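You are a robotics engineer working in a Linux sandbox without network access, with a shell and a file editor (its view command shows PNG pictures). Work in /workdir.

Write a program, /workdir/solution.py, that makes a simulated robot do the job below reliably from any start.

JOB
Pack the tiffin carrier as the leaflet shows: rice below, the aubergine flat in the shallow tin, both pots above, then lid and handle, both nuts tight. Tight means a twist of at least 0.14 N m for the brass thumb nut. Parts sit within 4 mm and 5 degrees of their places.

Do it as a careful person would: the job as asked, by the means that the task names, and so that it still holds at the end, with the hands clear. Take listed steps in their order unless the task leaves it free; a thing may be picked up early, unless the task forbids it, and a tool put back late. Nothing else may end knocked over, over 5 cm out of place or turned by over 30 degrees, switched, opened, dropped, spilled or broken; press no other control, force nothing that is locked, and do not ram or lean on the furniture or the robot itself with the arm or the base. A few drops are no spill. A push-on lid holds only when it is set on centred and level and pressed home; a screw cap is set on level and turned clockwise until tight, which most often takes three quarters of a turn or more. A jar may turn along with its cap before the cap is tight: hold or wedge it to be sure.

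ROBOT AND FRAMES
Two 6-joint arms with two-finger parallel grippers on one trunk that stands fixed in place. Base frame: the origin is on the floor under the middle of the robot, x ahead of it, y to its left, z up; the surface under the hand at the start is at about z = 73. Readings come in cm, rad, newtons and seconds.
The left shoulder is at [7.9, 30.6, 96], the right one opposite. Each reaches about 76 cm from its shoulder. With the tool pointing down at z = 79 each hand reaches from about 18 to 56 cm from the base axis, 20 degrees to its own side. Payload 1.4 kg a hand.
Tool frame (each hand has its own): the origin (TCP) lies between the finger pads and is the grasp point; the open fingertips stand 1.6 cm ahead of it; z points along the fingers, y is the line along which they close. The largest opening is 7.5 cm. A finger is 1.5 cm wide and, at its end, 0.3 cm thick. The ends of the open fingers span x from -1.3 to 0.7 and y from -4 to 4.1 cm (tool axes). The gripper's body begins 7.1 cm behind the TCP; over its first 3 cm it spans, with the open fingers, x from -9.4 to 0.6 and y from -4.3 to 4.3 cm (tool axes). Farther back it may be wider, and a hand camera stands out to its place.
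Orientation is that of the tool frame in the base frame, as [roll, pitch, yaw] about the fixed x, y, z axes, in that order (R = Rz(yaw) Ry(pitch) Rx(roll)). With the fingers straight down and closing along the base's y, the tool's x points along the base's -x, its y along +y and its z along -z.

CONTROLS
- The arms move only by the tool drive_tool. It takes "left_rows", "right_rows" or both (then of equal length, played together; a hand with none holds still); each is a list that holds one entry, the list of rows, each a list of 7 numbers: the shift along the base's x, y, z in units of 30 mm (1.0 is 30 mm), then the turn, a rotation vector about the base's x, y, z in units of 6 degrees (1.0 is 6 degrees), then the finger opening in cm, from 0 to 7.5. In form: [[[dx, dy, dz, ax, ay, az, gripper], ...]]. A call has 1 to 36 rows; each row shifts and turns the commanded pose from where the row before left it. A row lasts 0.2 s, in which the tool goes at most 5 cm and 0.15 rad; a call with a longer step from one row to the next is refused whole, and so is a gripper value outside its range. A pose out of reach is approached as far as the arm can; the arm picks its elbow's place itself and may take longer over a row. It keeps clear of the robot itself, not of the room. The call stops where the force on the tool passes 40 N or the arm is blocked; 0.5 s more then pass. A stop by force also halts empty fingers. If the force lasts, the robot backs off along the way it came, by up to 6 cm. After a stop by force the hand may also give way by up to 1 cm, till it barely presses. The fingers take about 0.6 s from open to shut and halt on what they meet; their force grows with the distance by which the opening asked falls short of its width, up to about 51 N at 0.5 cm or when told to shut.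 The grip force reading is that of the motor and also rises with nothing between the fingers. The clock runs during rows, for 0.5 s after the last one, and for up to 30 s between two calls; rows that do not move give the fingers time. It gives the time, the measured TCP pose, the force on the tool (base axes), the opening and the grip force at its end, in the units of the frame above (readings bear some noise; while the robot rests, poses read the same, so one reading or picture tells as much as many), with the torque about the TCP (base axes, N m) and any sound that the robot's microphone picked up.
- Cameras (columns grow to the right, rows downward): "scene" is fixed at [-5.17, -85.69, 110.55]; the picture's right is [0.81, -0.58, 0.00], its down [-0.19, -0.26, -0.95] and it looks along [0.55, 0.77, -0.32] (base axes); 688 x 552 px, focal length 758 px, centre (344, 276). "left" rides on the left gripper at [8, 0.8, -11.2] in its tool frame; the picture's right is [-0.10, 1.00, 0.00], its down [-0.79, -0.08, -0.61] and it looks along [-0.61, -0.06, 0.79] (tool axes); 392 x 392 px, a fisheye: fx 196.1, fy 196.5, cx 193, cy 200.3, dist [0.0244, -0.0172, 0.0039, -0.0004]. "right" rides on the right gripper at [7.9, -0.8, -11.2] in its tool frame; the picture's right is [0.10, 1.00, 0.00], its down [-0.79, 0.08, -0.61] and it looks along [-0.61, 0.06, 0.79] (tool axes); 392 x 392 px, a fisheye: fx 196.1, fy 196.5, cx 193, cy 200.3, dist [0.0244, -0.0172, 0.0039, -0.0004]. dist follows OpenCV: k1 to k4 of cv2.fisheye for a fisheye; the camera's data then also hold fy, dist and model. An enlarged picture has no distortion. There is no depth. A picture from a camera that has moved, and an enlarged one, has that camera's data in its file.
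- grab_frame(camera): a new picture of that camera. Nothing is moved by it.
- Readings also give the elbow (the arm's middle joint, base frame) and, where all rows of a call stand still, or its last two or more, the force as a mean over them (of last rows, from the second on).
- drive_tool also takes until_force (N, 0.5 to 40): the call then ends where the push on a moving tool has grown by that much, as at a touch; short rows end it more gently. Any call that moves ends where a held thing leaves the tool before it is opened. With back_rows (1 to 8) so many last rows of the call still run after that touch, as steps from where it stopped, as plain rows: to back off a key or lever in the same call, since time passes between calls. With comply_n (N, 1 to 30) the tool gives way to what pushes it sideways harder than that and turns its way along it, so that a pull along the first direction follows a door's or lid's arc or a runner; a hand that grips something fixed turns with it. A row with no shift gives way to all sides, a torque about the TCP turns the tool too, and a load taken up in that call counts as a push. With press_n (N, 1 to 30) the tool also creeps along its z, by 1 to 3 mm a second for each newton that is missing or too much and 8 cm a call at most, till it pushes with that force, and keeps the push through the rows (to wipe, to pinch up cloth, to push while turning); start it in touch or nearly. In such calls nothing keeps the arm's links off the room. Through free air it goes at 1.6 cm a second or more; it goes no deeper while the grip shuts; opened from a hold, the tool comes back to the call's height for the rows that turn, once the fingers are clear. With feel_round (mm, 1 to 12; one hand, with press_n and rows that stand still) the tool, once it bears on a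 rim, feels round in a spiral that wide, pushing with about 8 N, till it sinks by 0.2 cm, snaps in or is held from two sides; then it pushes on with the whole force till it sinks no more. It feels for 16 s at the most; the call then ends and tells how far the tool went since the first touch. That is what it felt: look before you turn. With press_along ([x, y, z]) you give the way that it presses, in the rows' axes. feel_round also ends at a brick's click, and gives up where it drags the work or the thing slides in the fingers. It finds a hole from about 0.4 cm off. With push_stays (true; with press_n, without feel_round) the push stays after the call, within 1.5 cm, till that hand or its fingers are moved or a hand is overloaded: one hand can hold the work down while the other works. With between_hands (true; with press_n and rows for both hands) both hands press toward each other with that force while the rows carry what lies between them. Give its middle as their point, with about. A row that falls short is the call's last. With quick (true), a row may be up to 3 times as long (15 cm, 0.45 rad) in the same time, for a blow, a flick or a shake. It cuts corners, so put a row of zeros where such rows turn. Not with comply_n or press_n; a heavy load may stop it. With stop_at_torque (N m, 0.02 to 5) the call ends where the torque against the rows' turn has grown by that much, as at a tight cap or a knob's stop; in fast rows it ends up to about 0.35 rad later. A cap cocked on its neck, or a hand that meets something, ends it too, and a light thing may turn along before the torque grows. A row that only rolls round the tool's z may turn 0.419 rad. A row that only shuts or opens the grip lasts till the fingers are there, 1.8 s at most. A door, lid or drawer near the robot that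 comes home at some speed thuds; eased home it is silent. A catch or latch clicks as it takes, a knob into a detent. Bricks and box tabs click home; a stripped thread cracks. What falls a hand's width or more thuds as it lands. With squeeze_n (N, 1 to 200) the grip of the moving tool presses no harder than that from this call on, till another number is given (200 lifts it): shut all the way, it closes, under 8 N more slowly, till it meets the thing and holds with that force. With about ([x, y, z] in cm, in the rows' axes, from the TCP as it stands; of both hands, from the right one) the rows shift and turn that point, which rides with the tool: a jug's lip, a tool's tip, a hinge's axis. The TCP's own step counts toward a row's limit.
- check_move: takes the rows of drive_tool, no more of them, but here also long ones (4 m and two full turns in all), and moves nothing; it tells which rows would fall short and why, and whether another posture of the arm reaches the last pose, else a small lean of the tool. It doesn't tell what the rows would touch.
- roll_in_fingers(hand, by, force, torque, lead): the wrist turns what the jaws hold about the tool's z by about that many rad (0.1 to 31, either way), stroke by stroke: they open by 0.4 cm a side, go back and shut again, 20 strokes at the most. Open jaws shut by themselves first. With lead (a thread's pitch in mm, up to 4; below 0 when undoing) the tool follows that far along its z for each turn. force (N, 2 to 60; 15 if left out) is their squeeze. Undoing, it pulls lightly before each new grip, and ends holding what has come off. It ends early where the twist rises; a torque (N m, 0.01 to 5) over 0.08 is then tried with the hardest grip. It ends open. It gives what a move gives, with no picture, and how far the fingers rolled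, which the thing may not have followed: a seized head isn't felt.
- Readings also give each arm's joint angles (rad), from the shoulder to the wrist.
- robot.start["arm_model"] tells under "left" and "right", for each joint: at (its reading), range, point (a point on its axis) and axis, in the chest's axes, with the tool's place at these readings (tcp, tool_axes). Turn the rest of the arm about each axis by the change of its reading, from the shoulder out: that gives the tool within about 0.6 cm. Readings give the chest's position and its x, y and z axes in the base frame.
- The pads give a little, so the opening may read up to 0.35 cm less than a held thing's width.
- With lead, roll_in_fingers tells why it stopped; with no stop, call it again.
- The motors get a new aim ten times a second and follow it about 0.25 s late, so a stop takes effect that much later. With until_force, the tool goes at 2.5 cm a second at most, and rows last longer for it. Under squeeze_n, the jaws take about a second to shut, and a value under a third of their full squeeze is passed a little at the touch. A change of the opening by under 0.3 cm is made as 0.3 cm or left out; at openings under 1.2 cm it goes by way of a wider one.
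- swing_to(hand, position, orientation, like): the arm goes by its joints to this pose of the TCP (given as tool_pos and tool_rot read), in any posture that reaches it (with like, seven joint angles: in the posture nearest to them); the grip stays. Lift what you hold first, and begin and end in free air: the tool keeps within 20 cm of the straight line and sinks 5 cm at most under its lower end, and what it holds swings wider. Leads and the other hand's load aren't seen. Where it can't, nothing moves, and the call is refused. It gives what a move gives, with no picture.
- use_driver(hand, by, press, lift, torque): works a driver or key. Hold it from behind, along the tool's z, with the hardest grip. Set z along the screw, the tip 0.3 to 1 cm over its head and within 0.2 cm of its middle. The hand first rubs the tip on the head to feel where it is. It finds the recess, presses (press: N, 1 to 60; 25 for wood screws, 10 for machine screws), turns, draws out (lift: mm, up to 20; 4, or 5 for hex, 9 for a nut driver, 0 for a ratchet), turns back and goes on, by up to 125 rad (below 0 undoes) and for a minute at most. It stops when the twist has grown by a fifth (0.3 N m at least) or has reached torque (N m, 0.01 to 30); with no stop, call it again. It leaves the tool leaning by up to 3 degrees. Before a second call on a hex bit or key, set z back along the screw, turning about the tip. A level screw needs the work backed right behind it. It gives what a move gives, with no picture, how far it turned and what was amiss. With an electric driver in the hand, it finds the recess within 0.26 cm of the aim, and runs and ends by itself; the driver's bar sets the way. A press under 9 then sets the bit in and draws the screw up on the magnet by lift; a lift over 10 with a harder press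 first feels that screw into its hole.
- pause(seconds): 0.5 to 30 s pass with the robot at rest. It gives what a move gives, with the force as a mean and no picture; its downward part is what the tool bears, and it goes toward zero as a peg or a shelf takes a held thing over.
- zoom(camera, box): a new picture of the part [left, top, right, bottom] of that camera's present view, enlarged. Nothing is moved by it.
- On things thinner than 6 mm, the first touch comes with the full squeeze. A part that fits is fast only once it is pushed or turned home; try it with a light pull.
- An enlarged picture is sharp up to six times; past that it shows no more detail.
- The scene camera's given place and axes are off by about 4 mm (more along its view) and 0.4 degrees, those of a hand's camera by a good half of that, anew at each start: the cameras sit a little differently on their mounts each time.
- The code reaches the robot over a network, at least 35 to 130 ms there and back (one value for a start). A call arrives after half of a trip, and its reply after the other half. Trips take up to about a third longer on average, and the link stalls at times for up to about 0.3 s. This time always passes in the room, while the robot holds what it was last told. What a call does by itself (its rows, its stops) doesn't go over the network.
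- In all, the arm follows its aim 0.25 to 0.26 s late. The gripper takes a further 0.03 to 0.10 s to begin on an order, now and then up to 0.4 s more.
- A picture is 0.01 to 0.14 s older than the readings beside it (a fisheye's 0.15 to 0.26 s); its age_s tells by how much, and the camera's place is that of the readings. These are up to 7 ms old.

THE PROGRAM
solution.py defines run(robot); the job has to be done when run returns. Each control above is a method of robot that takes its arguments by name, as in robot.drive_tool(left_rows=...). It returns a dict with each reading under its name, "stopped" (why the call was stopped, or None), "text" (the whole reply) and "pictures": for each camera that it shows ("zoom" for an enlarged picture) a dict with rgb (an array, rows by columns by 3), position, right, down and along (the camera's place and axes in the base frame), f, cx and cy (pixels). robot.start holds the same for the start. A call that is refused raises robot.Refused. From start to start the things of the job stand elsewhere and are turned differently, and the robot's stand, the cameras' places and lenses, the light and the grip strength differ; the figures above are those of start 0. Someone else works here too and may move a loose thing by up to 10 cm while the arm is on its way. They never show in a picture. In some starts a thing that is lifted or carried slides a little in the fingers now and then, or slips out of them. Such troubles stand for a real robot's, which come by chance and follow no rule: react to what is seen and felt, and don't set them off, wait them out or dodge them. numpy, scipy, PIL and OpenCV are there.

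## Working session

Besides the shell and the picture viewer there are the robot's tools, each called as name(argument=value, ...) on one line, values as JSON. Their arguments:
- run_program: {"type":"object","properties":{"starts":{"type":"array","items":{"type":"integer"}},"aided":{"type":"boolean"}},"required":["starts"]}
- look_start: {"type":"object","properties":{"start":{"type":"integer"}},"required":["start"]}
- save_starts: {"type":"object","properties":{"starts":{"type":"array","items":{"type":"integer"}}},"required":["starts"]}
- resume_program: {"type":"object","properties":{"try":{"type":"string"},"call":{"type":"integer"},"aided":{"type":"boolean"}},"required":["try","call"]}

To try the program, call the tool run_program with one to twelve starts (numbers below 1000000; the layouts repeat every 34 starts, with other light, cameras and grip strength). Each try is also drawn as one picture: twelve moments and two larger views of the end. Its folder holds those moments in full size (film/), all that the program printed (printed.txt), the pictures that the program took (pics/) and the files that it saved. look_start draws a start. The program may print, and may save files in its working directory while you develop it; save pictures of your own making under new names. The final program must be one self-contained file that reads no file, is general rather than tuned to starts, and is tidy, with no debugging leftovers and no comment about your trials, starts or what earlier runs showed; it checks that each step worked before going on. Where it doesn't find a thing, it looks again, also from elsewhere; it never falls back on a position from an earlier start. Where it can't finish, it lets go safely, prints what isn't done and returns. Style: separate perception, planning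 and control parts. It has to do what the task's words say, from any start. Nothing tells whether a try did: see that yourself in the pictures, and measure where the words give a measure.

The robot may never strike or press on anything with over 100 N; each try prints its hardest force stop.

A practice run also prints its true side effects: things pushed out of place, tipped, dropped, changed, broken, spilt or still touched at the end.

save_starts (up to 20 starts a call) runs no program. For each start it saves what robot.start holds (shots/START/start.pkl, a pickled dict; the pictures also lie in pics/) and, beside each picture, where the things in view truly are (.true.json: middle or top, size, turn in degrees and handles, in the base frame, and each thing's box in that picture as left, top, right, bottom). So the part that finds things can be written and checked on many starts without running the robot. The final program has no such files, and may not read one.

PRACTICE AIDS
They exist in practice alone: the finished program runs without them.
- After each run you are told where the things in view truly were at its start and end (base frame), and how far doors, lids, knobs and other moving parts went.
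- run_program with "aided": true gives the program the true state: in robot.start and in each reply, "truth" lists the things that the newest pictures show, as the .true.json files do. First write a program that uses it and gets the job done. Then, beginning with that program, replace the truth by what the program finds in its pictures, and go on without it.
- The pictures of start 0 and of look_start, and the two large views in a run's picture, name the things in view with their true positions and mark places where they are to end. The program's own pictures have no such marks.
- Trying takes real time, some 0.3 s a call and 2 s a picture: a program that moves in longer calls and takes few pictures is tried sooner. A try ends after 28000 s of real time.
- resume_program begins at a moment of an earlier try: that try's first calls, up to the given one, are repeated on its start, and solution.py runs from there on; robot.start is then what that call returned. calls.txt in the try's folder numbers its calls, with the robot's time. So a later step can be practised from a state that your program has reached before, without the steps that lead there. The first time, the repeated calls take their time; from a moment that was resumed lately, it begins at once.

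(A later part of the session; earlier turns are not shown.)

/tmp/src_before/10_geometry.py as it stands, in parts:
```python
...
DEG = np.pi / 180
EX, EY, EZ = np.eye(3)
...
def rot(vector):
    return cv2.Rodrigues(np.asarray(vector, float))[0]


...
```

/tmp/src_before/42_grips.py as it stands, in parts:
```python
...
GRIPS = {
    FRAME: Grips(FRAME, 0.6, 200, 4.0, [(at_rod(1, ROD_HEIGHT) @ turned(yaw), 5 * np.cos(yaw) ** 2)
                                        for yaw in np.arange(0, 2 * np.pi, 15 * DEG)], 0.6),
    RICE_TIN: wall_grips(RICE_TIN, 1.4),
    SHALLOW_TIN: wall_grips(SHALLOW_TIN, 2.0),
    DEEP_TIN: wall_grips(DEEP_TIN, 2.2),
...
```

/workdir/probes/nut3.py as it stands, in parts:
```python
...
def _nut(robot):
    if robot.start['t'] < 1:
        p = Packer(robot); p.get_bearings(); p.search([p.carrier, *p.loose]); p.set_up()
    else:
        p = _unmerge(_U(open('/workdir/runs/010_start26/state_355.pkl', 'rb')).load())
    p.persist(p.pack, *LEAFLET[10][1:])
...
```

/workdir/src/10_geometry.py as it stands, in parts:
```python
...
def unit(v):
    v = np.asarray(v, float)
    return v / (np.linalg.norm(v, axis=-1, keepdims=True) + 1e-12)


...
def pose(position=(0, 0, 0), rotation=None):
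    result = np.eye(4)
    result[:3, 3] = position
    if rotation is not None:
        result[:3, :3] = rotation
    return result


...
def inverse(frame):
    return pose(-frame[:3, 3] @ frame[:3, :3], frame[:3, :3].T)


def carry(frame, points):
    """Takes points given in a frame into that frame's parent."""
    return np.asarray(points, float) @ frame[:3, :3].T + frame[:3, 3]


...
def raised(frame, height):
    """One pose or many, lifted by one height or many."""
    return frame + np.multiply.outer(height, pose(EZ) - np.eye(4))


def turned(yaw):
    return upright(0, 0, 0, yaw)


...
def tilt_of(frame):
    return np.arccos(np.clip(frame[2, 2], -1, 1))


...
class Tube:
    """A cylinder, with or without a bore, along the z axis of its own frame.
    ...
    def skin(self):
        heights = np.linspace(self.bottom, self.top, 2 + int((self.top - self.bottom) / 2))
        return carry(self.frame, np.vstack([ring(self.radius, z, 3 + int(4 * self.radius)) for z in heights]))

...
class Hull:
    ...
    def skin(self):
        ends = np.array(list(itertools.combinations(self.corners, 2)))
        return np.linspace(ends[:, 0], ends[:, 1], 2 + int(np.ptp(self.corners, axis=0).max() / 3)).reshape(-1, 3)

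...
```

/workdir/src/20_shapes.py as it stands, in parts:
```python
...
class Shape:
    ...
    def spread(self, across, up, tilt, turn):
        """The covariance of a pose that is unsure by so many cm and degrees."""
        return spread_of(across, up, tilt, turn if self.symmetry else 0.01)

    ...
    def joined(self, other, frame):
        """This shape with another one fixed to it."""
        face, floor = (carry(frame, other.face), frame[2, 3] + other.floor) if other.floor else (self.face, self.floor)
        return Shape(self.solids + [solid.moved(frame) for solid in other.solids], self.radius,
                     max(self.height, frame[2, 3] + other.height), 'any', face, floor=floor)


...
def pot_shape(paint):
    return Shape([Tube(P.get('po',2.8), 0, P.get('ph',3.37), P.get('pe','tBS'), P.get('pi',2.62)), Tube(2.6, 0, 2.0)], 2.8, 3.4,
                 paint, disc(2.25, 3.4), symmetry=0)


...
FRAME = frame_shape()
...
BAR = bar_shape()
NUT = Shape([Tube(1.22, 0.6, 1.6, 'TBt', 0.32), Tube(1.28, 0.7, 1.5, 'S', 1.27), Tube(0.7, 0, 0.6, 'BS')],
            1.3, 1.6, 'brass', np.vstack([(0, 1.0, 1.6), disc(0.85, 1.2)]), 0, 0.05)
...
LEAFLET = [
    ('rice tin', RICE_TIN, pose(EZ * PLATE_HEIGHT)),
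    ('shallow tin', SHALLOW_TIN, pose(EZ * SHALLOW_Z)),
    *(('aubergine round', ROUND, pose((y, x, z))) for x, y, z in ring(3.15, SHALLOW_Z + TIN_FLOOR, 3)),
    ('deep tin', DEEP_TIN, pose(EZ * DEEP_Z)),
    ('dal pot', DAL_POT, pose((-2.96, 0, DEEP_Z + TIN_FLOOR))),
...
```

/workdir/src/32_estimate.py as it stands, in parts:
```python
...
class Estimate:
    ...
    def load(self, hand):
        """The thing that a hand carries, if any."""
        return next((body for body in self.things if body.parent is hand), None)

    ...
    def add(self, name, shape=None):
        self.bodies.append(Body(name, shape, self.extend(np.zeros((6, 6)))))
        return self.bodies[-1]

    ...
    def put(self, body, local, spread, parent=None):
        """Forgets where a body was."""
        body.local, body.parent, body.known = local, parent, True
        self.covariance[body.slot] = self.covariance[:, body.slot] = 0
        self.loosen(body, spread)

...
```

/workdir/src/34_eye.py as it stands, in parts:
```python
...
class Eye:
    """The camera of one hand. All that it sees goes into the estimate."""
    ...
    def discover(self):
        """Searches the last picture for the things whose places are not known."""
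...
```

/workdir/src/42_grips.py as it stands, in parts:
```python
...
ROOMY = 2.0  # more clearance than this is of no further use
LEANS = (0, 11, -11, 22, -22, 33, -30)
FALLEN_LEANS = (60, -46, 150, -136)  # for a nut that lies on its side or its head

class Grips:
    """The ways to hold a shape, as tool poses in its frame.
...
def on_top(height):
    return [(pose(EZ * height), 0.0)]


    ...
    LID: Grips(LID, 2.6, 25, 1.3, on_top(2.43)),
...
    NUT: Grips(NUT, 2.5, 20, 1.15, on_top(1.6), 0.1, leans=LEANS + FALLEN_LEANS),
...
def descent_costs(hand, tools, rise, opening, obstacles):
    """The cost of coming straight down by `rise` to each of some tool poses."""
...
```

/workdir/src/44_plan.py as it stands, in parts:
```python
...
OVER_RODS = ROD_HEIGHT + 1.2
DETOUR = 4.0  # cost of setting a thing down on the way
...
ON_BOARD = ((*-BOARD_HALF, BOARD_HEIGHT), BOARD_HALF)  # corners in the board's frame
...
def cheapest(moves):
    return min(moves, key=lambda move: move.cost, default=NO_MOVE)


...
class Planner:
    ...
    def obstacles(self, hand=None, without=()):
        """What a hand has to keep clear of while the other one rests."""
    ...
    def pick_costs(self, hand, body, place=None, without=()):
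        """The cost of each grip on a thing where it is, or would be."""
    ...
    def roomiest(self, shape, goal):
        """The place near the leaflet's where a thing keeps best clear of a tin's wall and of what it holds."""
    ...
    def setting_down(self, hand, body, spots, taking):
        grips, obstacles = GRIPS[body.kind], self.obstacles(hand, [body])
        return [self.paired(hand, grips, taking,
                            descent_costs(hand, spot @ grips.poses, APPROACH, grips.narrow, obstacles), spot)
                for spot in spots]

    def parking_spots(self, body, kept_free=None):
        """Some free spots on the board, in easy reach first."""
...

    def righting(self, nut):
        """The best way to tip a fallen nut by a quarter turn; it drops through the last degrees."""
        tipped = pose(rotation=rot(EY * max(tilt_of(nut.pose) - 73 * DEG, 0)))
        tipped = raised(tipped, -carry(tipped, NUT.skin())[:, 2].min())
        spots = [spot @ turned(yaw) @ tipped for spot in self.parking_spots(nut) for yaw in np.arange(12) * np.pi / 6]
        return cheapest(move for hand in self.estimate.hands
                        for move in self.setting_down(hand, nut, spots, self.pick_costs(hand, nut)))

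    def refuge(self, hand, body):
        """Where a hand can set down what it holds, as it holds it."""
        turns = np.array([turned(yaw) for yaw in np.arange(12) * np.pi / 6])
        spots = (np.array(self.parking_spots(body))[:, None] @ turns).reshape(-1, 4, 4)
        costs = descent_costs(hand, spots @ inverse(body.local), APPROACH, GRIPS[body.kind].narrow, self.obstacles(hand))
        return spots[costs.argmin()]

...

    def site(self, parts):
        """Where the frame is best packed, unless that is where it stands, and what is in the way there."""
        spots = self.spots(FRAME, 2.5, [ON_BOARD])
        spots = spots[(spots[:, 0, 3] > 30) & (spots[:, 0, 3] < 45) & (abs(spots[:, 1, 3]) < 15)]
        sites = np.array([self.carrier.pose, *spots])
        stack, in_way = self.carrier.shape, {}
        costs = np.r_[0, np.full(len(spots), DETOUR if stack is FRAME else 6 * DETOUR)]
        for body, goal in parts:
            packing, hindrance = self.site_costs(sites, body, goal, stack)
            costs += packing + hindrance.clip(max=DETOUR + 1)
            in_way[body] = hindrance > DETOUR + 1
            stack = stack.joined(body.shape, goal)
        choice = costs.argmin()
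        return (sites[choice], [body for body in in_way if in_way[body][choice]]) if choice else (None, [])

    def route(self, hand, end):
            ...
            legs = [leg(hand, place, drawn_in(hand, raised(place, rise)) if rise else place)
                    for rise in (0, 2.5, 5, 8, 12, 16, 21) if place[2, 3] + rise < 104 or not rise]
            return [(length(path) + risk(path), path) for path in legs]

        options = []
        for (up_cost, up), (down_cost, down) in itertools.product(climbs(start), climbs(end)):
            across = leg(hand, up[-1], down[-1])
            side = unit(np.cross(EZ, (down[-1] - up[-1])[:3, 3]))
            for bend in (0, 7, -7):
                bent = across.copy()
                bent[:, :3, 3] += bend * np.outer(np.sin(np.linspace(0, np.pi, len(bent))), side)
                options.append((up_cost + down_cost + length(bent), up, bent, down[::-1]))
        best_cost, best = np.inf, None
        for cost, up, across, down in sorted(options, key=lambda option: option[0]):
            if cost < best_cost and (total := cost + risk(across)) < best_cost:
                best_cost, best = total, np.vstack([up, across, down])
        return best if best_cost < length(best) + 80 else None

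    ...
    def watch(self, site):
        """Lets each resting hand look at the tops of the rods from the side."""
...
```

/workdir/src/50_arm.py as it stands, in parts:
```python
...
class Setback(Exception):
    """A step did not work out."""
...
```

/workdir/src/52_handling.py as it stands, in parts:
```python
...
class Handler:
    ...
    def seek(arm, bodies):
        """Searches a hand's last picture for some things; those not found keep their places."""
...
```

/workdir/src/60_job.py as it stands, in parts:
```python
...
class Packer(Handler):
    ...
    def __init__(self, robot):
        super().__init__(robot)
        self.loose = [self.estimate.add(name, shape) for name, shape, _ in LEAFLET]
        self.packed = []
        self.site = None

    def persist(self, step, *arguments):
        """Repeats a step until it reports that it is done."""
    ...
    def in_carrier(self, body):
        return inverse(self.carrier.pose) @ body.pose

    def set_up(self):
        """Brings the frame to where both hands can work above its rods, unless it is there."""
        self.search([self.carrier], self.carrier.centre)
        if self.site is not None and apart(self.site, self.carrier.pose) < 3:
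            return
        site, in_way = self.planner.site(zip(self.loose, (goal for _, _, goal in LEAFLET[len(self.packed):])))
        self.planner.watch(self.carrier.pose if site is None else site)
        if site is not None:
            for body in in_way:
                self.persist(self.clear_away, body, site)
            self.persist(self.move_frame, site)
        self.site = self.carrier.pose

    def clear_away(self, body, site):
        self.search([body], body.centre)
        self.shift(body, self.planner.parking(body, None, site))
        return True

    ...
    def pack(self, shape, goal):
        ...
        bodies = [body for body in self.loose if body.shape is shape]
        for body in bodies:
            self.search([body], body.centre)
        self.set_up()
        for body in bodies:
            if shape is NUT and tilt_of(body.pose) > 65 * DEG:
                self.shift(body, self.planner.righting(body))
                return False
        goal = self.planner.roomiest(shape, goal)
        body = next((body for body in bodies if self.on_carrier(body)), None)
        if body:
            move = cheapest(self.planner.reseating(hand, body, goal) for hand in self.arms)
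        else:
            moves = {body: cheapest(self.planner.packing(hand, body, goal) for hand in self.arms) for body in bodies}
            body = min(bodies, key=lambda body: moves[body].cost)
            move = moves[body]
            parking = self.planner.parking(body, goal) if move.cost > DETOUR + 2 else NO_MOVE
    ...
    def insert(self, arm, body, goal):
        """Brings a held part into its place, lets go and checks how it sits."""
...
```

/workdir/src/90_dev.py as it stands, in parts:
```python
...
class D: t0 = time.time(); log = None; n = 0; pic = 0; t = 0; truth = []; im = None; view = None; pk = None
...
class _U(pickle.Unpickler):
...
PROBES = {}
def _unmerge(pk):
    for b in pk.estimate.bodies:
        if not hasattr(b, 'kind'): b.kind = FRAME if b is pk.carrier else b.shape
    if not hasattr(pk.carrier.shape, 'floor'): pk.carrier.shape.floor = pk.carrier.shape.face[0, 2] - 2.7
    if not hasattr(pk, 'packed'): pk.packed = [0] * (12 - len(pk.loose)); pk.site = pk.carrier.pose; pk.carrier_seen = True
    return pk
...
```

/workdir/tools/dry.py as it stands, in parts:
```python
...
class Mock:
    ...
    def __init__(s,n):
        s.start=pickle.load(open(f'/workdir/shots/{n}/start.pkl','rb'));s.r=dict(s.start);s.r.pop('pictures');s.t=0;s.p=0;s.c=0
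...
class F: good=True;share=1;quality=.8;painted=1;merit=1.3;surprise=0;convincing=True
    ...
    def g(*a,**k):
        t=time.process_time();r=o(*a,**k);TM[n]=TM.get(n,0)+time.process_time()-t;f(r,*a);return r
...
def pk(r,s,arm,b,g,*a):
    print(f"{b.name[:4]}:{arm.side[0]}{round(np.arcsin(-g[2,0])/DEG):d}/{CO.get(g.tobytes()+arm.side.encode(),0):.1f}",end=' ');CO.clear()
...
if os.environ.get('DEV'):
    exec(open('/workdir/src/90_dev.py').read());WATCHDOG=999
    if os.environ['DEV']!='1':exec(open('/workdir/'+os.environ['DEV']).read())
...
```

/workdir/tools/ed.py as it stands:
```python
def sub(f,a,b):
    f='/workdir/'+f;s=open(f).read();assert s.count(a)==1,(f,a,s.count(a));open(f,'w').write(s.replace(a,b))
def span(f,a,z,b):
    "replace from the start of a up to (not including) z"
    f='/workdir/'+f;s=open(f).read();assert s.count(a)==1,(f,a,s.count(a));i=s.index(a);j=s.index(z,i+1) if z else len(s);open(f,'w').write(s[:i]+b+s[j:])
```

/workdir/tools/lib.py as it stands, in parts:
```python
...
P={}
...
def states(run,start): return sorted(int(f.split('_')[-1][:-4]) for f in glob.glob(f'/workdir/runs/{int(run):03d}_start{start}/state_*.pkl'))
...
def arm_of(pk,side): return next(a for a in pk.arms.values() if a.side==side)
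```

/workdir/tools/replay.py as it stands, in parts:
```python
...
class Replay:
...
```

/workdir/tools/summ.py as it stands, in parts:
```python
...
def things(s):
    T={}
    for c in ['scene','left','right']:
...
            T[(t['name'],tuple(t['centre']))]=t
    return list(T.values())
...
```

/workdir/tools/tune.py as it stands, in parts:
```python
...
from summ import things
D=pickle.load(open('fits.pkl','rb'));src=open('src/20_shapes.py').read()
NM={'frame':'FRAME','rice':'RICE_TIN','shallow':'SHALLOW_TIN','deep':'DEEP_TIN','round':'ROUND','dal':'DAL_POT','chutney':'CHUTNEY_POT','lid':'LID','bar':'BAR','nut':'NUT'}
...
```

```bash
cd /workdir/tools; python - <<'E'
from ed import *
sub('src/20_shapes.py',"Tube(P.get('po',2.8), 0, P.get('ph',3.37), P.get('pe','tBS'), P.get('pi',2.62))","Tube(2.8, 0, 3.3, 'tBS', 2.6)")
sub('tools/dry.py',"CO={}\n","""CO={}
def sb(s,msg):
    Exception.__init__(s,msg)
    if 'no grip' in msg:
        b=next(b for b in PK.loose if b.name in msg);g=LEAFLET[len(PK.packed)][2];pl=PK.planner;gr=GRIPS[b.kind]
        print('NOGRIP',b.name,b.pose[:3,3],b.pose[:3,2],[(h.side,pl.pick_costs(h,b).min(0)[:11].round(1),descent_costs(h,PK.carrier.pose@g@gr.poses,OVER_RODS-g[2,3],gr.narrow,pl.obstacles(h,[b])).min(0)[:11].round(1)) for h in PK.arms]);raise SystemExit
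if not os.environ.get('GO'):Setback.__init__=sb
""")
E
(timeout 550 python dry.py 0 8 > /tmp/o1 2>&1) & (timeout 550 python dry.py 17 28 2>&1 | uniq); wait; uniq /tmp/o1
```

```text
17 site (32, -4, 120) ['handle'] hand:l0/0.0 > fram:r22/0.0 > rice:l11/1.8 shal:l11/1.5 aube:l-11/3.5 aube:l-11/4.1 aube:l11/3.6 deep:r11/1.4 NOGRIP dal pot [ 60.61 -31.2   74.05] [ 0.41 -0.    0.91] [('left', array([inf, inf, inf, inf, inf, inf, inf]), array([2.5, 1.2, inf, 3.9, inf, inf, inf])), ('right', array([inf, inf, inf, inf, inf, inf, inf]), array([1. , 1.8, inf, 2.5, inf, 0.9, inf]))]
| 287s 133c 150p 
28 site (31, 7, 60) [] fram:l11/0.0 > rice:l11/1.8 shal:l0/1.8 aube:l22/3.3 aube:l0/3.3 aube:l11/4.0 deep:r22/1.4 dal :r33/2.8 chut:r11/2.4 lid:l11/1.5 NOGRIP handle [19.4 13.5 74.2] [0. 0. 1.] [('left', array([inf, inf, inf, inf, inf, inf, inf]), array([0.7, 0.6, 0.6, 0.6, 0.5, 0.5, 0.5])), ('right', array([inf, inf, inf, inf, inf, inf, inf]), array([inf, 0.9, inf, 0.3, inf, 0.2, inf]))]
| 347s 165c 195p 
0 site (32, -6, 0) ['handle'] hand:r0/0.0 > fram:r11/0.0 > rice:l22/2.6 shal:l11/1.6 aube:l11/3.2 aube:r-11/3.6 aube:l11/4.7 deep:r11/1.4 dal :r0/2.2 chut:r33/2.9 lid:r11/1.4 hand:r11/1.2 nut:r-11/1.9 NOWAY right [(array([39.3, -6.5, 95.8]), -75, -12, array([ 0.43,  0.45,  1.17,  1.49, -0.2 ,  1.74]), np.float64(0.28)), (array([39.4, -6.4, 95. ]), 150, 0, array([ 0.72,  0.47,  1.12,  1.55,  0.  , -1.9 ]), np.float64(0.16))]
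| 429s 206c 243p 
8 site (32, -6, 120) ['lid'] lid:r0/0.0 > fram:l11/0.0 > rice:l22/1.9 shal:l22/1.7 aube:l-11/3.6 aube:l-11/4.3 NOWAY left [(array([31.8, -9.6, 94.5]), 60, -11, array([-0.84,  0.69,  0.84,  1.55,  0.18, -1.89]), np.float64(0.17)), (array([57.7, 10.5, 80.7]), -140, -30, array([-0.57,  1.08,  0.82,  1.07, -0.5 ,  1.91]), np.float64(0.14))]
| 216s 98c 107p 
```

```bash
cd /workdir/tools; python - <<'E'
from ed import *
sub('src/42_grips.py',"33, -30)\n","33, -30, 44)\n")
sub('src/42_grips.py',"BAR: Grips(BAR, 1.5, 30, 2.0, on_top(5.0)),","""BAR: Grips(BAR, 1.5, 30, 2.0, [(pose(EZ * 4.25, rot(EX * roll)) @ pose(EZ * 0.75), 4 * abs(roll))
                                   for roll in np.radians([0, 15, -15, 30, -30])]),""")
sub('src/20_shapes.py',"TIN_FLOOR, 3)),","TIN_FLOOR, 3)[::-1]),")
sub('src/44_plan.py','''            for bend in (0, 7, -7):
                bent = across.copy()
                bent[:, :3, 3] += bend * np.outer(np.sin(np.linspace(0, np.pi, len(bent))), side)
''','''            inward = unit((hand.linkage.base - across[len(across) // 2, :3, 3]) * (1, 1, 0))
            for bend in (0 * side, 7 * side, -7 * side, 6 * inward, 13 * inward, -6 * inward):
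                bent = across.copy()
                bent[:, :3, 3] += np.outer(np.sin(np.linspace(0, np.pi, len(bent))), bend)
''')
E
(V=1 timeout 550 python dry.py 0 8 > /tmp/o1 2>&1) & (V=1 timeout 550 python dry.py 17 28 2>&1 | uniq); wait; uniq /tmp/o1
```

```text
17 site (32, -4, 150) ['handle'] [([26.0, 22.0], -77, 55, 0.31), ([26.0, -28.0], 76, 35, 0.15)]
hand:l11/0.0 > fram:r22/0.0 > rice:l11/1.9 shal:l11/1.6 aube:l11/3.6 aube:l44/6.4 aube:l11/3.4 deep:r0/1.7 dal :r44/5.3 chut:r0/2.2 lid:r11/1.5 hand:l11/1.3 nut:r11/1.8 nut:r22/2.2 The carrier is packed, and both nuts are tight.
| 760s 342c 304p {'__init__': 0, 'route': 4, 'lookouts': 0, 'site': 8, 'watch': 0, 'parking': 2, 'pick': 2, 'set_down': 0, 'packing': 3}
28 site (36, 7, 60) [] [([26.0, 31.0], -68, 35, 0.15), ([26.0, -22.0], 71, 55, 0.44)]
fram:l11/0.0 > rice:l11/1.9 shal:l11/1.7 aube:l0/3.3 aube:l0/3.4 aube:l22/3.7 deep:r22/1.4 dal :r33/2.9 chut:r11/2.6 lid:l11/1.5 hand:l0/2.2 nut:r-11/1.9 nut:l-22/2.3 The carrier is packed, and both nuts are tight.
| 728s 330c 295p {'__init__': 0, 'route': 5, 'lookouts': 0, 'site': 8, 'watch': 0, 'pick': 2, 'set_down': 0, 'packing': 2}
0 site (32, -9, 150) ['handle'] [([26.0, 19.0], -78, 55, 0.5), ([26.0, -28.0], 73, 45, 0.13)]
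hand:r0/0.0 > fram:r11/0.0 > rice:l22/2.4 shal:l22/1.6 aube:l11/4.0 aube:l44/6.2 aube:l22/3.7 deep:r11/1.5 dal :r0/2.2 chut:r0/2.6 lid:r11/1.4 hand:r0/1.2 nut:r11/1.8 nut:r11/1.8 The carrier is packed, and both nuts are tight.
| 745s 336c 301p {'__init__': 0, 'route': 4, 'lookouts': 0, 'site': 8, 'watch': 0, 'parking': 1, 'pick': 2, 'set_down': 1, 'packing': 3}
8 site (32, -6, 150) ['lid'] [([26.0, 22.0], -78, 55, 0.29), ([26.0, -28.0], 75, 35, 0.17)]
lid:r0/0.0 > fram:l22/0.0 > rice:l22/1.8 shal:l11/1.6 aube:l-11/3.6 aube:l11/3.4 aube:l44/4.5 deep:r0/1.8 dal :r0/2.8 chut:r0/2.1 lid:r11/1.5 hand:l22/1.4 NOGRIP nut [ 39.2 -32.5  74.3] [ 0. -1.  0.] [('left', array([inf, inf, inf, inf, inf, inf, inf, inf, inf, inf, inf]), array([0.7, 0.5, 0.6, 0.3, 0.5, 0.3, 0.5, 0.3, 0.4, 0.5, inf])), ('right', array([inf, inf, inf, inf, inf, inf, inf, inf, inf, inf, inf]), array([0.6, 0.4, 0.6, 0.3, 0.5, 0.3, 0.4, 0.3, 0.5, 0.4, inf]))]
| 411s 194c 223p {'__init__': 0, 'route': 3, 'lookouts': 0, 'site': 8, 'watch': 0, 'parking': 0, 'pick': 2, 'set_down': 1, 'packing': 2}
```

```bash
cd /workdir/tools; cat summ.py | head -30; python - <<'E'
from summ import things
for n in range(34):
    T=things(n);b=[t['centre'][:2] for t in T if 'board' in t['name']];p=[t['centre'][:2] for t in T if 'platter' in t['name']]
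    print(n,b or (round(p[0][0]+3.5,1),round(p[0][1]-34.2,1)),[(t['name'].split()[-2 if 'pot' in t['name'] else -1],t['centre'],t['tilt']) for t in T if t.get('tilt')])
E
```

```text
import json,glob,pickle,sys
def things(s):
    T={}
    for c in ['scene','left','right']:
        for t in json.load(open(f'/workdir/shots/{s}/pics/000_{c}.true.json'))['things']:
            T[(t['name'],tuple(t['centre']))]=t
    return list(T.values())
if __name__=='__main__':
    for s in map(int,sys.argv[1:]):
        st=pickle.load(open(f'/workdir/shots/{s}/start.pkl','rb'))
        print('---',s,st['left_tool_pos'],st['right_tool_pos'],st['pictures']['scene']['position'],st['pictures']['scene']['f'])
        print('; '.join(f"{t['name'].split()[-2][:5] if t['name'].split()[-1] in ('tin','pot') else t['name'].split()[-1]} {t['centre'][0]},{t['centre'][1]},{t['centre'][2]} y{t.get('yaw')}"+(f" TILT{t['tilt']}" if t.get('tilt') else '') for t in sorted(things(s),key=lambda t:t['name'])))
0 [[41.3, -7.0]] [('chutney', [36.7, -47.8, 75.4], 18)]
1 (51.3, 8.0) [('round', [34.8, 45.5, 75.5], 10)]
2 [[41.3, 3.0]] [('dal', [54.5, -37.5, 75.5], 19)]
3 [[46.3, 13.0]] [('round', [30.2, 51.2, 75.5], 11), ('chutney', [34.0, -27.1, 75.6], 23)]
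4 [[46.2, 2.2]] []
5 [[46.0, 7.9]] [('round', [29.0, 39.5, 75.4], 9), ('round', [41.7, 48.8, 74.5], 17)]
6 [[51.3, 2.2]] [('round', [47.2, 41.9, 74.8], 26), ('dal', [65.0, -39.3, 75.3], 15)]
7 [[45.3, 7.4]] []
8 [[41.3, 8.0]] [('round', [25.7, 42.1, 75.6], 14), ('dal', [53.5, -31.8, 75.7], 28), ('nut', [39.2, -33.3, 74.3], 90)]
9 [[40.1, -6.7]] [('dal', [51.5, -47.1, 75.5], 21)]
10 [[46.3, 3.0]] [('round', [41.9, 42.2, 75.1], 34), ('round', [56.8, 36.8, 75.4], 8), ('dal', [61.0, -37.0, 75.6], 24)]
11 [[46.3, 13.0]] [('round', [29.3, 46.0, 75.4], 9), ('dal', [59.9, -27.6, 75.5], 19)]
12 [[46.3, 3.0]] [('round', [34.7, 41.8, 75.3], 29), ('round', [43.0, 42.2, 75.1], 35), ('chutney', [39.6, -36.8, 75.7], 27)]
13 [[41.3, -3.9]] [('round', [23.4, 31.5, 75.3], 9), ('dal', [57.6, -44.0, 75.5], 22)]
14 [[36.1, 7.1]] [('round', [30.5, 47.4, 74.7], 22), ('nut', [41.7, -32.9, 74.0], 27)]
15 [[44.8, 15.2]] [('round', [38.8, 54.8, 74.9], 28), ('round', [55.2, 49.8, 75.4], 8), ('nut', [34.8, -25.1, 74.0], 38)]
16 [[41.3, -2.0]] [('round', [28.7, 38.1, 74.8], 24), ('round', [51.7, 30.6, 75.4], 8)]
17 [[41.3, 3.0]] [('dal', [61.3, -31.2, 75.6], 24), ('chutney', [39.2, -36.9, 75.6], 26), ('nut', [47.1, -37.0, 74.1], 41)]
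18 [[51.3, -7.0]] [('round', [36.9, 33.9, 74.5], 17), ('round', [44.2, 32.2, 75.1], 35), ('dal', [59.8, -47.1, 75.6], 23)]
19 [[41.4, -6.9]] [('round', [25.3, 25.5, 75.5], 12), ('round', [37.9, 32.8, 74.9], 26), ('chutney', [38.1, -46.9, 75.6], 25)]
20 [[41.3, -2.0]] [('round', [24.8, 38.9, 74.5], 17), ('round', [36.6, 37.2, 75.1], 34), ('nut', [42.5, -42.3, 73.9], 12)]
21 [[46.2, -7.6]] [('round', [28.9, 30.6, 75.3], 9), ('round', [42.7, 33.2, 74.5], 17)]
22 [[36.3, -7.0]] []
23 [[40.8, 6.4]] [('round', [36.8, 45.9, 74.9], 28)]
24 [[46.5, 6.0]] [('round', [30.5, 41.1, 75.5], 11), ('round', [55.1, 39.8, 75.6], 13), ('chutney', [36.0, -34.2, 75.5], 22)]
25 [[41.3, -7.0]] [('round', [36.3, 34.2, 74.5], 16), ('round', [51.6, 26.5, 75.4], 8)]
26 [[41.3, -6.5]] [('round', [38.7, 33.9, 74.7], 22), ('chutney', [29.4, -46.6, 75.6], 23)]
27 [[46.3, 8.0]] [('round', [56.7, 42.1, 75.4], 8)]
28 [[35.9, 8.7]] [('round', [45.2, 41.8, 75.4], 9), ('dal', [52.4, -31.8, 75.4], 18)]
29 [[41.3, -2.0]] [('round', [35.6, 37.3, 75.0], 29), ('dal', [52.4, -42.1, 75.6], 23), ('chutney', [32.8, -42.8, 75.4], 18)]
30 [[36.1, 6.2]] [('round', [18.2, 37.1, 75.3], 9)]
31 [[46.3, 12.8]] []
32 [[46.3, 3.0]] [('round', [41.3, 42.2, 75.1], 35)]
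33 [[40.9, 6.6]] [('round', [24.5, 44.7, 75.4], 9), ('round', [38.4, 46.2, 74.9], 28), ('dal', [55.3, -33.7, 75.6], 24)]
```

```bash
cd /workdir/tools; python - <<'E'
from ed import *
sub('src/42_grips.py',"(60, -46, 150, -136)","(60, -46, 90, -90, 150, -136, 180)")
S='src/44_plan.py'
span(S,"    def righting(","    def refuge(",'''    def righting(self, nut):
        """The best way to tip a fallen nut by most of a quarter turn, or else to where there is room for that."""
        spots = [spot @ turned(yaw) for spot in self.parking_spots(nut) for yaw in np.arange(12) * np.pi / 6]
        for turn in (73 * DEG, 0):
            tipped = pose(rotation=rot(EY * max(tilt_of(nut.pose) - turn, 0)))
            tipped = raised(tipped, -carry(tipped, NUT.skin())[:, 2].min())
            best = cheapest(move for hand in self.estimate.hands
                            for move in self.setting_down(hand, nut, spots @ tipped, self.pick_costs(hand, nut)))
            if np.isfinite(best.cost):
                break
        return best

''')
span(S,"    def site(self","        for body, goal in parts",'''    def site(self, parts):
        """Where and which way round the frame is best packed, and what is in the way there."""
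        spots = self.spots(FRAME, 2.5, [ON_BOARD])
        spots = spots[(spots[:, 0, 3] > 30) & (spots[:, 0, 3] < 45) & (abs(spots[:, 1, 3]) < 15)]
        sites = np.array([spot @ turned(yaw) for spot in (self.carrier.pose, *spots) for yaw in (0, np.pi)])
        stack, in_way = self.carrier.shape, {}
        costs = (np.arange(len(sites)) > 1) * (DETOUR if stack is FRAME else 6 * DETOUR)
''')
sub(S,"        return (sites[choice], [body for body in in_way if in_way[body][choice]]) if choice else (None, [])",
"        return sites[choice], [body for body in in_way if in_way[body][choice] and choice > 1]")
S='src/60_job.py'
span(S,"        self.planner.watch(self.carrier.pose if","    def clear_away",'''        self.planner.watch(site)
        if not np.allclose(abs(inverse(site) @ self.carrier.pose), np.eye(4), atol=0.01):
            for body in in_way:
                self.persist(self.clear_away, body, site)
            self.persist(self.move_frame, site)
        self.site = self.carrier.pose
        if not self.packed:
            self.facing = turned(0 if site[:3, 0] @ self.site[:3, 0] > 0 else np.pi)

''')
sub(S,"        self.site = None\n","        self.site = None\n        self.facing = np.eye(4)  # the frame looks the same both ways round\n")
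sub(S,"self.planner.roomiest(shape, goal)","self.planner.roomiest(shape, self.facing @ goal)")
sub('src/90_dev.py',"pk.carrier_seen = True","pk.carrier_seen = True; pk.facing = np.eye(4)")
E
(timeout 570 python dry.py $(seq 0 16) > /tmp/o1 2>&1) & (timeout 570 python dry.py $(seq 17 33) > /tmp/o2 2>&1); wait; cat /tmp/o1 /tmp/o2 | uniq | tr '\n' ' ' | sed -E 's/The carrier is packed, and both nuts are tight.//g; s/ [0-9]+c [0-9]+p /\n/g; s/(rice|shal|aube|deep|dal |chut|lid|hand|nut):([lr]-?[0-9]+\/[1-9])/\2/g; s/\/0.0 >/>/g'
```

```text
0 site (37, -9, -60) [] fram:r11> l22/1.8 l22/1.7 l11/3.9 l44/6.0 l33/4.5 r11/1.5 r0/2.2 r0/2.3 r11/1.4 r0/1.5 r11/1.8 r11/1.9  | 725s
 1 site (39, 11, -120) ['handle'] hand:l0> fram:l33> l0/2.2 l11/1.6 l0/2.9 l0/3.6 l22/3.3 r33/2.4 r33/3.9 r22/5.3 l22/1.9 l0/1.6 r22/1.9 r44/3.4  | 764s
 2 site (32, -9, 150) ['lid'] lid:r0> fram:r22> l22/2.1 l22/1.7 l-11/4.1 l11/3.7 l22/3.8 r11/1.7 r0/2.8 r0/2.1 r11/1.4 l22/1.4 r11/1.6 r11/1.6  | 758s
 3 site (34, -6, 150) ['lid', 'nut'] lid:r11> nut:r11> fram:l11> l22/1.8 l11/1.7 l-11/3.1 l11/3.6 l22/3.8 r22/2.1 r33/3.2 r0/2.1 r11/1.4 l22/1.3 r11/1.6 r0/1.9  | 783s
 4 site (35, 3, -120) ['handle'] hand:r11> fram:l22> l11/1.9 l11/1.5 l0/3.4 l0/3.5 l22/3.2 r22/1.5 r33/3.0 r11/2.3 r11/1.6 r22/1.2 r11/1.7 r22/2.2  | 749s
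 5 site (34, 6, -120) ['handle'] hand:l0> fram:l22> l11/1.8 l11/1.7 l0/3.0 l0/3.9 l33/3.7 r22/1.5 r33/2.9 r11/2.4 r22/1.6 l0/1.4 r11/1.7 r33/2.5  | 777s
 6 site (39, 0, -90) ['handle'] hand:r11> fram:l33> l22/2.0 l11/1.5 l11/3.6 l44/6.0 l22/3.5 r22/1.9 r33/3.5 r11/2.7 r22/1.6 r22/1.4 r11/1.7 r22/2.1  | 761s
 7 site (34, -7, 150) ['lid'] lid:r11> fram:l33> l22/1.9 l11/1.7 l-11/3.7 l11/3.6 l22/3.7 r11/1.9 r33/3.1 r0/2.1 r11/1.4 r-11/1.3 r11/1.6 r11/1.7  | 751s
 8 site (32, -6, 150) ['lid'] lid:r0> fram:l22> l22/1.8 l11/1.6 l-11/3.6 l11/3.4 l44/4.5 r0/1.8 r0/2.8 r0/2.1 r11/1.5 l22/1.4 nut:r90> unseen nut r11/1.8 l22/2.5  | 799s
 9 site (31, -6, 150) ['handle'] hand:r0> fram:r11> l22/2.4 l11/1.5 l-11/3.5 l11/3.6 l22/3.8 r11/1.5 r33/3.1 r0/2.1 r11/1.4 r0/1.2 r11/1.6 r11/1.8  | 760s
 10 site (34, 4, -120) ['handle'] hand:l11> fram:l22> l11/1.9 l11/1.5 l0/3.5 l11/3.7 l22/3.4 r22/1.5 r33/3.0 r11/2.4 r11/1.6 l11/1.5 r11/1.7 r22/2.3  | 752s
 11 site (34, 6, -120) ['lid', 'handle'] lid:r11> hand:l0> fram:l22> l11/1.9 l11/1.5 l0/3.4 l0/3.5 l22/3.5 r22/1.6 r33/2.9 r11/2.4 r22/1.6 l0/1.4 r11/1.7 r33/2.5  | 805s
 12 site (34, 1, -120) [] fram:l22> l11/1.9 l11/1.6 l11/3.2 l0/3.7 l22/3.1 r22/1.5 r33/3.0 r11/2.4 r11/1.5 l22/1.8 r0/1.7 r22/2.3  | 731s
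 13 site (32, -6, 150) ['lid'] lid:r0> fram:r11> l22/2.2 l11/1.5 l-11/3.6 l11/3.6 l22/4.6 r11/1.6 r33/3.2 r0/2.1 r11/1.4 l22/1.4 r11/1.6 r11/1.8  | 765s
 14 site (36, 5, -120) [] fram:l11> l11/1.8 l11/1.7 l11/3.2 l0/3.5 aube:l-22> l22/3.1 r22/1.4 r33/2.9 chut:r-22> r11/2.6 l11/1.5 l0/1.9 r11/1.7 r33/2.7  | 776s
 15 site (33, -4, 150) ['lid'] lid:r11> fram:l22> l22/1.7 l11/1.5 l-11/3.8 l11/3.9 l22/3.9 r22/2.2 r0/2.6 r0/2.2 r11/1.4 l22/1.3 r11/1.7 r22/2.0  | 781s
 16 site (32, -4, 150) ['handle'] hand:r0> fram:r22> l22/2.2 l11/1.5 l-11/3.6 l11/3.7 l22/3.6 r11/1.7 r0/2.3 r0/2.1 r11/1.4 r-11/1.3 r11/1.6 r-11/1.9  | 773s
 17 site (32, 1, -120) ['handle'] hand:r0> fram:l22> l11/1.7 l11/1.5 l11/3.5 l0/3.5 l22/3.2 r11/1.4 r44/4.4 r11/2.4 r11/1.6 r11/1.2 r11/1.8 r22/2.2  | 763s
 18 site (39, -9, -60) ['handle'] hand:r11> fram:r33> l33/2.4 l22/1.8 aube:l11> r0/3.6 l44/5.9 l33/6.6 r11/1.9 r33/3.9 r0/2.4 r11/1.4 r0/1.7 r11/1.7 r11/1.7  | 782s
 19 site (32, -6, 150) ['handle'] hand:l0> fram:r11> l22/2.4 l11/1.6 l-11/3.6 l11/3.5 l22/4.7 r11/1.5 r33/3.1 r0/2.3 r11/1.4 l22/1.4 r11/1.7 r-11/1.8  | 779s
 20 site (32, -4, 150) ['handle'] hand:r0> fram:r22> l22/2.2 l11/1.5 l-11/3.0 l11/3.5 l22/3.5 r11/1.7 r0/2.4 r0/2.2 r11/1.4 r-11/1.3 r11/1.8 r-11/1.9  | 775s
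 21 site (34, -7, 150) ['handle'] hand:r0> fram:r22> l22/2.3 l22/1.6 l-11/3.1 l11/3.0 l22/3.8 r11/1.5 r33/3.3 r0/2.3 r11/1.4 r11/1.3 r11/1.6 r11/2.2  | 753s
 22 site (32, -6, 150) ['handle'] hand:r0> fram:r22> l22/2.6 l11/1.5 l-11/3.6 aube:l-22> r0/3.4 l-11/7.0 r11/1.5 r0/2.3 r0/2.1 r11/1.5 r0/1.2 r11/1.7 r-22/2.2  | 796s
 23 site (36, 7, -120) [] fram:l11> l11/1.9 l11/1.7 l0/3.5 l0/3.5 l22/3.2 r22/1.5 r33/3.0 r11/2.6 l22/1.6 r22/1.3 r11/1.8 r33/2.7  | 735s
 24 site (35, 4, -120) ['handle'] hand:l0> fram:l33> l11/1.9 l11/1.6 l11/3.5 l0/3.5 l22/3.5 r22/1.5 r33/2.9 r11/2.4 r22/1.6 l-11/1.5 r11/1.6 r33/2.4  | 762s
 25 site (32, -6, 150) ['handle'] hand:r0> fram:r11> l22/2.4 l11/1.6 l-11/2.9 l11/3.6 l22/3.7 r11/1.5 r33/3.0 r0/2.1 r11/1.4 r0/1.2 r11/1.6 r-11/1.9  | 763s
 26 site (32, -6, 150) [] fram:r11> l22/2.4 l11/1.6 l-11/3.3 l11/3.6 l22/3.6 r11/1.5 r33/3.1 r0/2.2 r11/1.5 l22/1.4 r11/1.6 r11/1.8  | 744s
 27 site (34, 6, -120) ['handle'] hand:l0> fram:l22> l11/1.9 l11/1.6 l0/3.5 l0/3.5 l22/3.5 r22/1.5 r33/2.9 r11/2.5 r22/1.6 l-11/1.4 r11/1.6 l22/1.9  | 752s
 28 site (36, 7, 60) [] fram:l11> l11/1.9 l11/1.7 l0/4.1 l0/3.5 l11/3.5 r22/1.4 r11/2.7 r33/3.0 l11/1.5 l0/2.2 l-22/2.3 r-11/1.9  | 737s
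 29 site (32, -4, 150) ['handle'] hand:r0> fram:r22> l22/2.2 l11/1.5 l-11/3.5 l11/3.5 l22/3.4 r11/1.7 r0/2.8 r0/2.2 r11/1.4 r-11/1.3 r11/1.7 r-11/1.9  | 769s
 30 site (31, -11, -30) ['lid'] lid:r0> fram:r22> l22/2.0 l22/1.7 l11/4.5 aube:l-22> r11/3.4 aube:l-30> r22/3.1 r11/1.4 r0/2.1 r0/2.7 r11/1.4 l22/1.4 r11/1.8 r-11/1.9  | 810s
 31 site (35, -7, 150) ['lid', 'nut'] lid:r11> nut:r11> fram:l33> l22/1.8 l11/1.8 l-11/3.7 l11/3.6 l22/3.8 r22/2.1 r33/3.0 r0/2.1 r11/1.4 l22/1.3 r11/1.7 r11/1.8  | 782s
 32 site (34, 4, -120) ['handle'] hand:r11> fram:l22> l11/1.9 l11/1.5 l0/3.5 l11/3.8 l22/3.2 r22/1.5 r33/3.1 r11/2.4 r22/1.6 r22/1.3 r11/1.7 l22/1.9  | 754s
 33 site (37, 5, -120) [] fram:l11> l11/1.9 l11/1.7 l0/2.9 l11/4.0 l22/3.2 r22/1.4 r33/2.9 r11/2.5 l22/1.6 l0/2.0 r11/1.7 r33/2.8  | 721s
 
```

```bash
cd /workdir/tools; cat smoke.py build.sh; DEV=1 timeout 200 python dry.py 8 | tail -2; grep -c HOOK /tmp/dry/start8/log.txt; grep HOOK /tmp/dry/start8/log.txt | sort | uniq -c
```

```text
# runs solution.py on a mock robot that replays start pictures: catches crashes only
import sys,os,pickle,numpy as np,signal
sys.path.insert(0,'/workdir');import solution as S
from scipy.spatial.transform import Rotation as Ro
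class Mock:
    class Refused(Exception):pass
    def __init__(s,n): s.start=pickle.load(open(f'/workdir/shots/{n}/start.pkl','rb'));s.r=dict(s.start);s.r.pop('pictures');s.p=0
    def T(s,r,side): return S.pose(r[side+'_tool_pos'],Ro.from_euler('xyz',r[side+'_tool_rot']).as_matrix())
    def drive_tool(s,**k):
        for side in S.SIDES:
            if side+'_rows' in k:
                T=s.T(s.r,side)
                for r in k[side+'_rows'][0]:T[:3,3]+=np.array(r[:3])*3;T[:3,:3]=S.rot(np.radians(r[3:6])*6)@T[:3,:3]
                s.r=dict(s.r);s.r[side+'_tool_pos']=T[:3,3];s.r[side+'_tool_rot']=Ro.from_matrix(T[:3,:3]).as_euler('xyz')
        return s.r
    def grab_frame(s,camera,box=0):
        s.p+=1
        if s.p>25:raise SystemExit('ok')
        return {'pictures':{'zoom' if box else camera:s.start['pictures'][camera]}}
    zoom=grab_frame
signal.alarm(200);os.makedirs('/tmp/sm',exist_ok=True);os.chdir('/tmp/sm');S.run(Mock(int(sys.argv[1])))
#!/bin/bash
# build.sh final | build.sh WATCHDOG_SECONDS [probe.py]
cd /workdir; cat src/[0-8]*.py > solution.py
if [ "$1" != final ]; then cat src/90_dev.py >> solution.py; echo "WATCHDOG = $1" >> solution.py; [ -n "$2" ] && cat $2 >> solution.py; fi
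python3 -c "import solution" && wc -l solution.py; date
8 site (32, -6, 150) ['lid'] lid:r0/0.0 > fram:l22/0.0 > rice:l22/1.8 shal:l11/1.6 aube:l-11/3.6 aube:l11/3.4 aube:l44/4.5 deep:r0/1.8 dal :r0/2.8 chut:r0/2.1 lid:r11/1.5 hand:l22/1.4 nut:r90/0.0 > unseen nut nut:r11/1.8 nut:l22/2.5 The carrier is packed, and both nuts are tight.
| 799s 363c 312p 
344
    344     HOOK AttributeError("type object 'F' has no attribute 'spread'")
```

```bash
cd /workdir/tools; cat > /tmp/t.py <<'E'
import sys;sys.path.insert(0,'/workdir/tools')
from replay import *
import replay as R
print(states(10,20))
call=states(10,20)[5];D.robot=r=Replay(10,20,call);D.log=sys.stdout
pk=R._unmerge(R._U(open(f'/workdir/runs/010_start20/state_{call}.pkl','rb')).load())
print([b.name for b in pk.loose]);pk.carrier.shape.floor=5.6
e=arm_of(pk,'left').eye;Eye.close_up=lambda e,*a:e.view
b=pk.loose[0];b.known=False;t=time.time();e.discover();print(time.time()-t)
for b in pk.loose[:2]:b.known=False
pk.carrier.shape.solids.pop();e.discover();print([pk.in_carrier(b)[:3,3] for b in pk.loose[:2]])
for a in pk.arms.values():pk.seek(a,[pk.carrier])
E
timeout 300 python /tmp/t.py; cd ..; cat > probes/nut4.py <<'E'
def _nut(robot):
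    p = _unmerge(_U(open('/workdir/runs/010_start26/state_355.pkl', 'rb')).load()); n = FRAME
    for k in (0, 1, 5, 8): n = n.joined(*LEAFLET[k][1:])
    p.carrier.shape = n; p.loose = [b for b in p.loose if b.shape is NUT]; p.packed = [0] * 10; D.pk = p
    p.estimate.put(p.estimate.add('handle', BAR), LEAFLET[9][2].copy(), BAR.spread(.1, .1, 2, .6), p.carrier)
    for _, shape, goal in LEAFLET[10:]:
        p.persist(p.pack, shape, goal); p.persist(p.screw_down, p.packed[-1])
    p.persist(p.stand_clear)
PROBES['all'] = _nut
ATTEMPTS = 3
E
tools/build.sh 1100 probes/nut4.py; timeout 200 python tools/smoke.py 26; tail -5 /tmp/sm/log.txt
```

```text
[47, 73, 96, 147, 198, 245, 292, 364, 409, 461, 503, 547, 594, 640]
['aubergine round', 'aubergine round', 'deep tin', 'dal pot', 'chutney pot', 'lid', 'handle', 'nut', 'nut']
[c0 p115 t0 w0 u1] discover left  | missing ['round']
0.13555216789245605
[c0 p115 t0 w0 u1] discover left round [32.4 -5.3 80. ] t3 | missing ['round']
[array([ 32.87, -23.69,   0.09]), array([-0.32,  2.8 ,  4.85])]
[c0 p115 t0 w1 u1] discover left frame [34.6 -3.5 82.7] t0 | missing ['round']
[c0 p115 t0 w2 u2] discover right  | missing ['frame', 'round']
2375 solution.py
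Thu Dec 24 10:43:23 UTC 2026
Trying again: the nut is not where it was
[c38 p23 t0 w6 u7] discover right  | missing ['nut']
    went left [26.  19.  99.5] hd-79 ln55 room0.49 off [106.37   2.5 ]
    p23 ?nut! 68v100p0 
    went right [ 46.  -22.   99.5] hd-0 ln32 room0.77 off [93.57  2.97]
    p24 boar 81 fram! 4v73p100 bar! 10s9v94p8 plat 90 ok
```

resume_program(try="010_start26", call=355, aided=true)

```text
start 26: the program ran to its end; ended at 867 s after 278 calls; force stops 0; side effects: tf nut2 is still touched; picture: runs/014_start26/film.png
truly, at the start (base frame, cm): tiffin frame middle [46.3, -6.6, 82.8], turned -90.0 degrees; rice tin middle [51.9, 13.9, 76.6], turned -90.0 degrees; shallow tin middle [34.9, 12.0, 75.7], turned -90.0 degrees; deep tin middle [51.6, -26.6, 76.6], turned -90.0 degrees; golden aubergine round middle [35.6, 25.8, 75.6], turned 25.0 degrees; golden aubergine round middle [38.7, 33.9, 74.7], turned 4.0 degrees; golden aubergine round middle [46.1, 27.6, 75.6], turned 110.0 degrees; dal pot middle [58.7, -45.1, 75.9], turned -159.0 degrees; chutney pot middle [29.4, -46.6, 75.6], turned -147.0 degrees; tiffin lid middle [27.9, -22.9, 75.5], turned 131.0 degrees; handle bar middle [25.1, 11.6, 76.7], turned -94.0 degrees; brass thumb nut middle [39.7, -44.8, 75.0], turned -79.0 degrees; brass thumb nut middle [26.8, -38.5, 75.0], turned -107.0 degrees; green styling board middle [41.3, -6.5, 73.6], turned -90.0 degrees; long platter middle [38.1, 27.7, 74.5], turned -90.0 degrees
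truly, at the end (base frame, cm): tiffin frame middle [31.8, -8.6, 82.8], turned -60.0 degrees; rice tin middle [31.9, -8.5, 77.1], turned -60.0 degrees; shallow tin middle [31.8, -8.6, 81.0], turned -59.0 degrees; deep tin middle [31.7, -8.7, 84.9], turned -60.0 degrees; golden aubergine round middle [35.6, 25.8, 75.6], turned 25.0 degrees; golden aubergine round middle [38.7, 33.9, 74.7], turned 4.0 degrees; golden aubergine round middle [46.1, 27.6, 75.6], turned 110.0 degrees; dal pot middle [58.7, -45.1, 75.9], turned -159.0 degrees; chutney pot middle [29.4, -46.6, 75.6], turned -147.0 degrees; tiffin lid middle [31.7, -8.7, 88.0], turned -124.0 degrees; handle bar middle [31.8, -8.7, 91.9], turned -60.0 degrees; brass thumb nut middle [28.1, -2.2, 90.7], turned 2.0 degrees; brass thumb nut middle [34.9, -14.8, 93.6], turned -4.0 degrees; green styling board middle [41.3, -6.5, 73.6], turned -90.0 degrees; long platter middle [38.1, 27.7, 74.5], turned -90.0 degrees; tiffin leaflet middle [74.8, -9.6, 86.3], turned -98.0 degrees
Trying again: the nut is not to be seen in the fingers
Trying again: the nut is not to be seen in the fingers
Trying again: the nut is not to be seen in the fingers
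CRASH me} is not to be seen in the fingers')
<run_path>.Setback: the nut is not to be seen in the fingers
```

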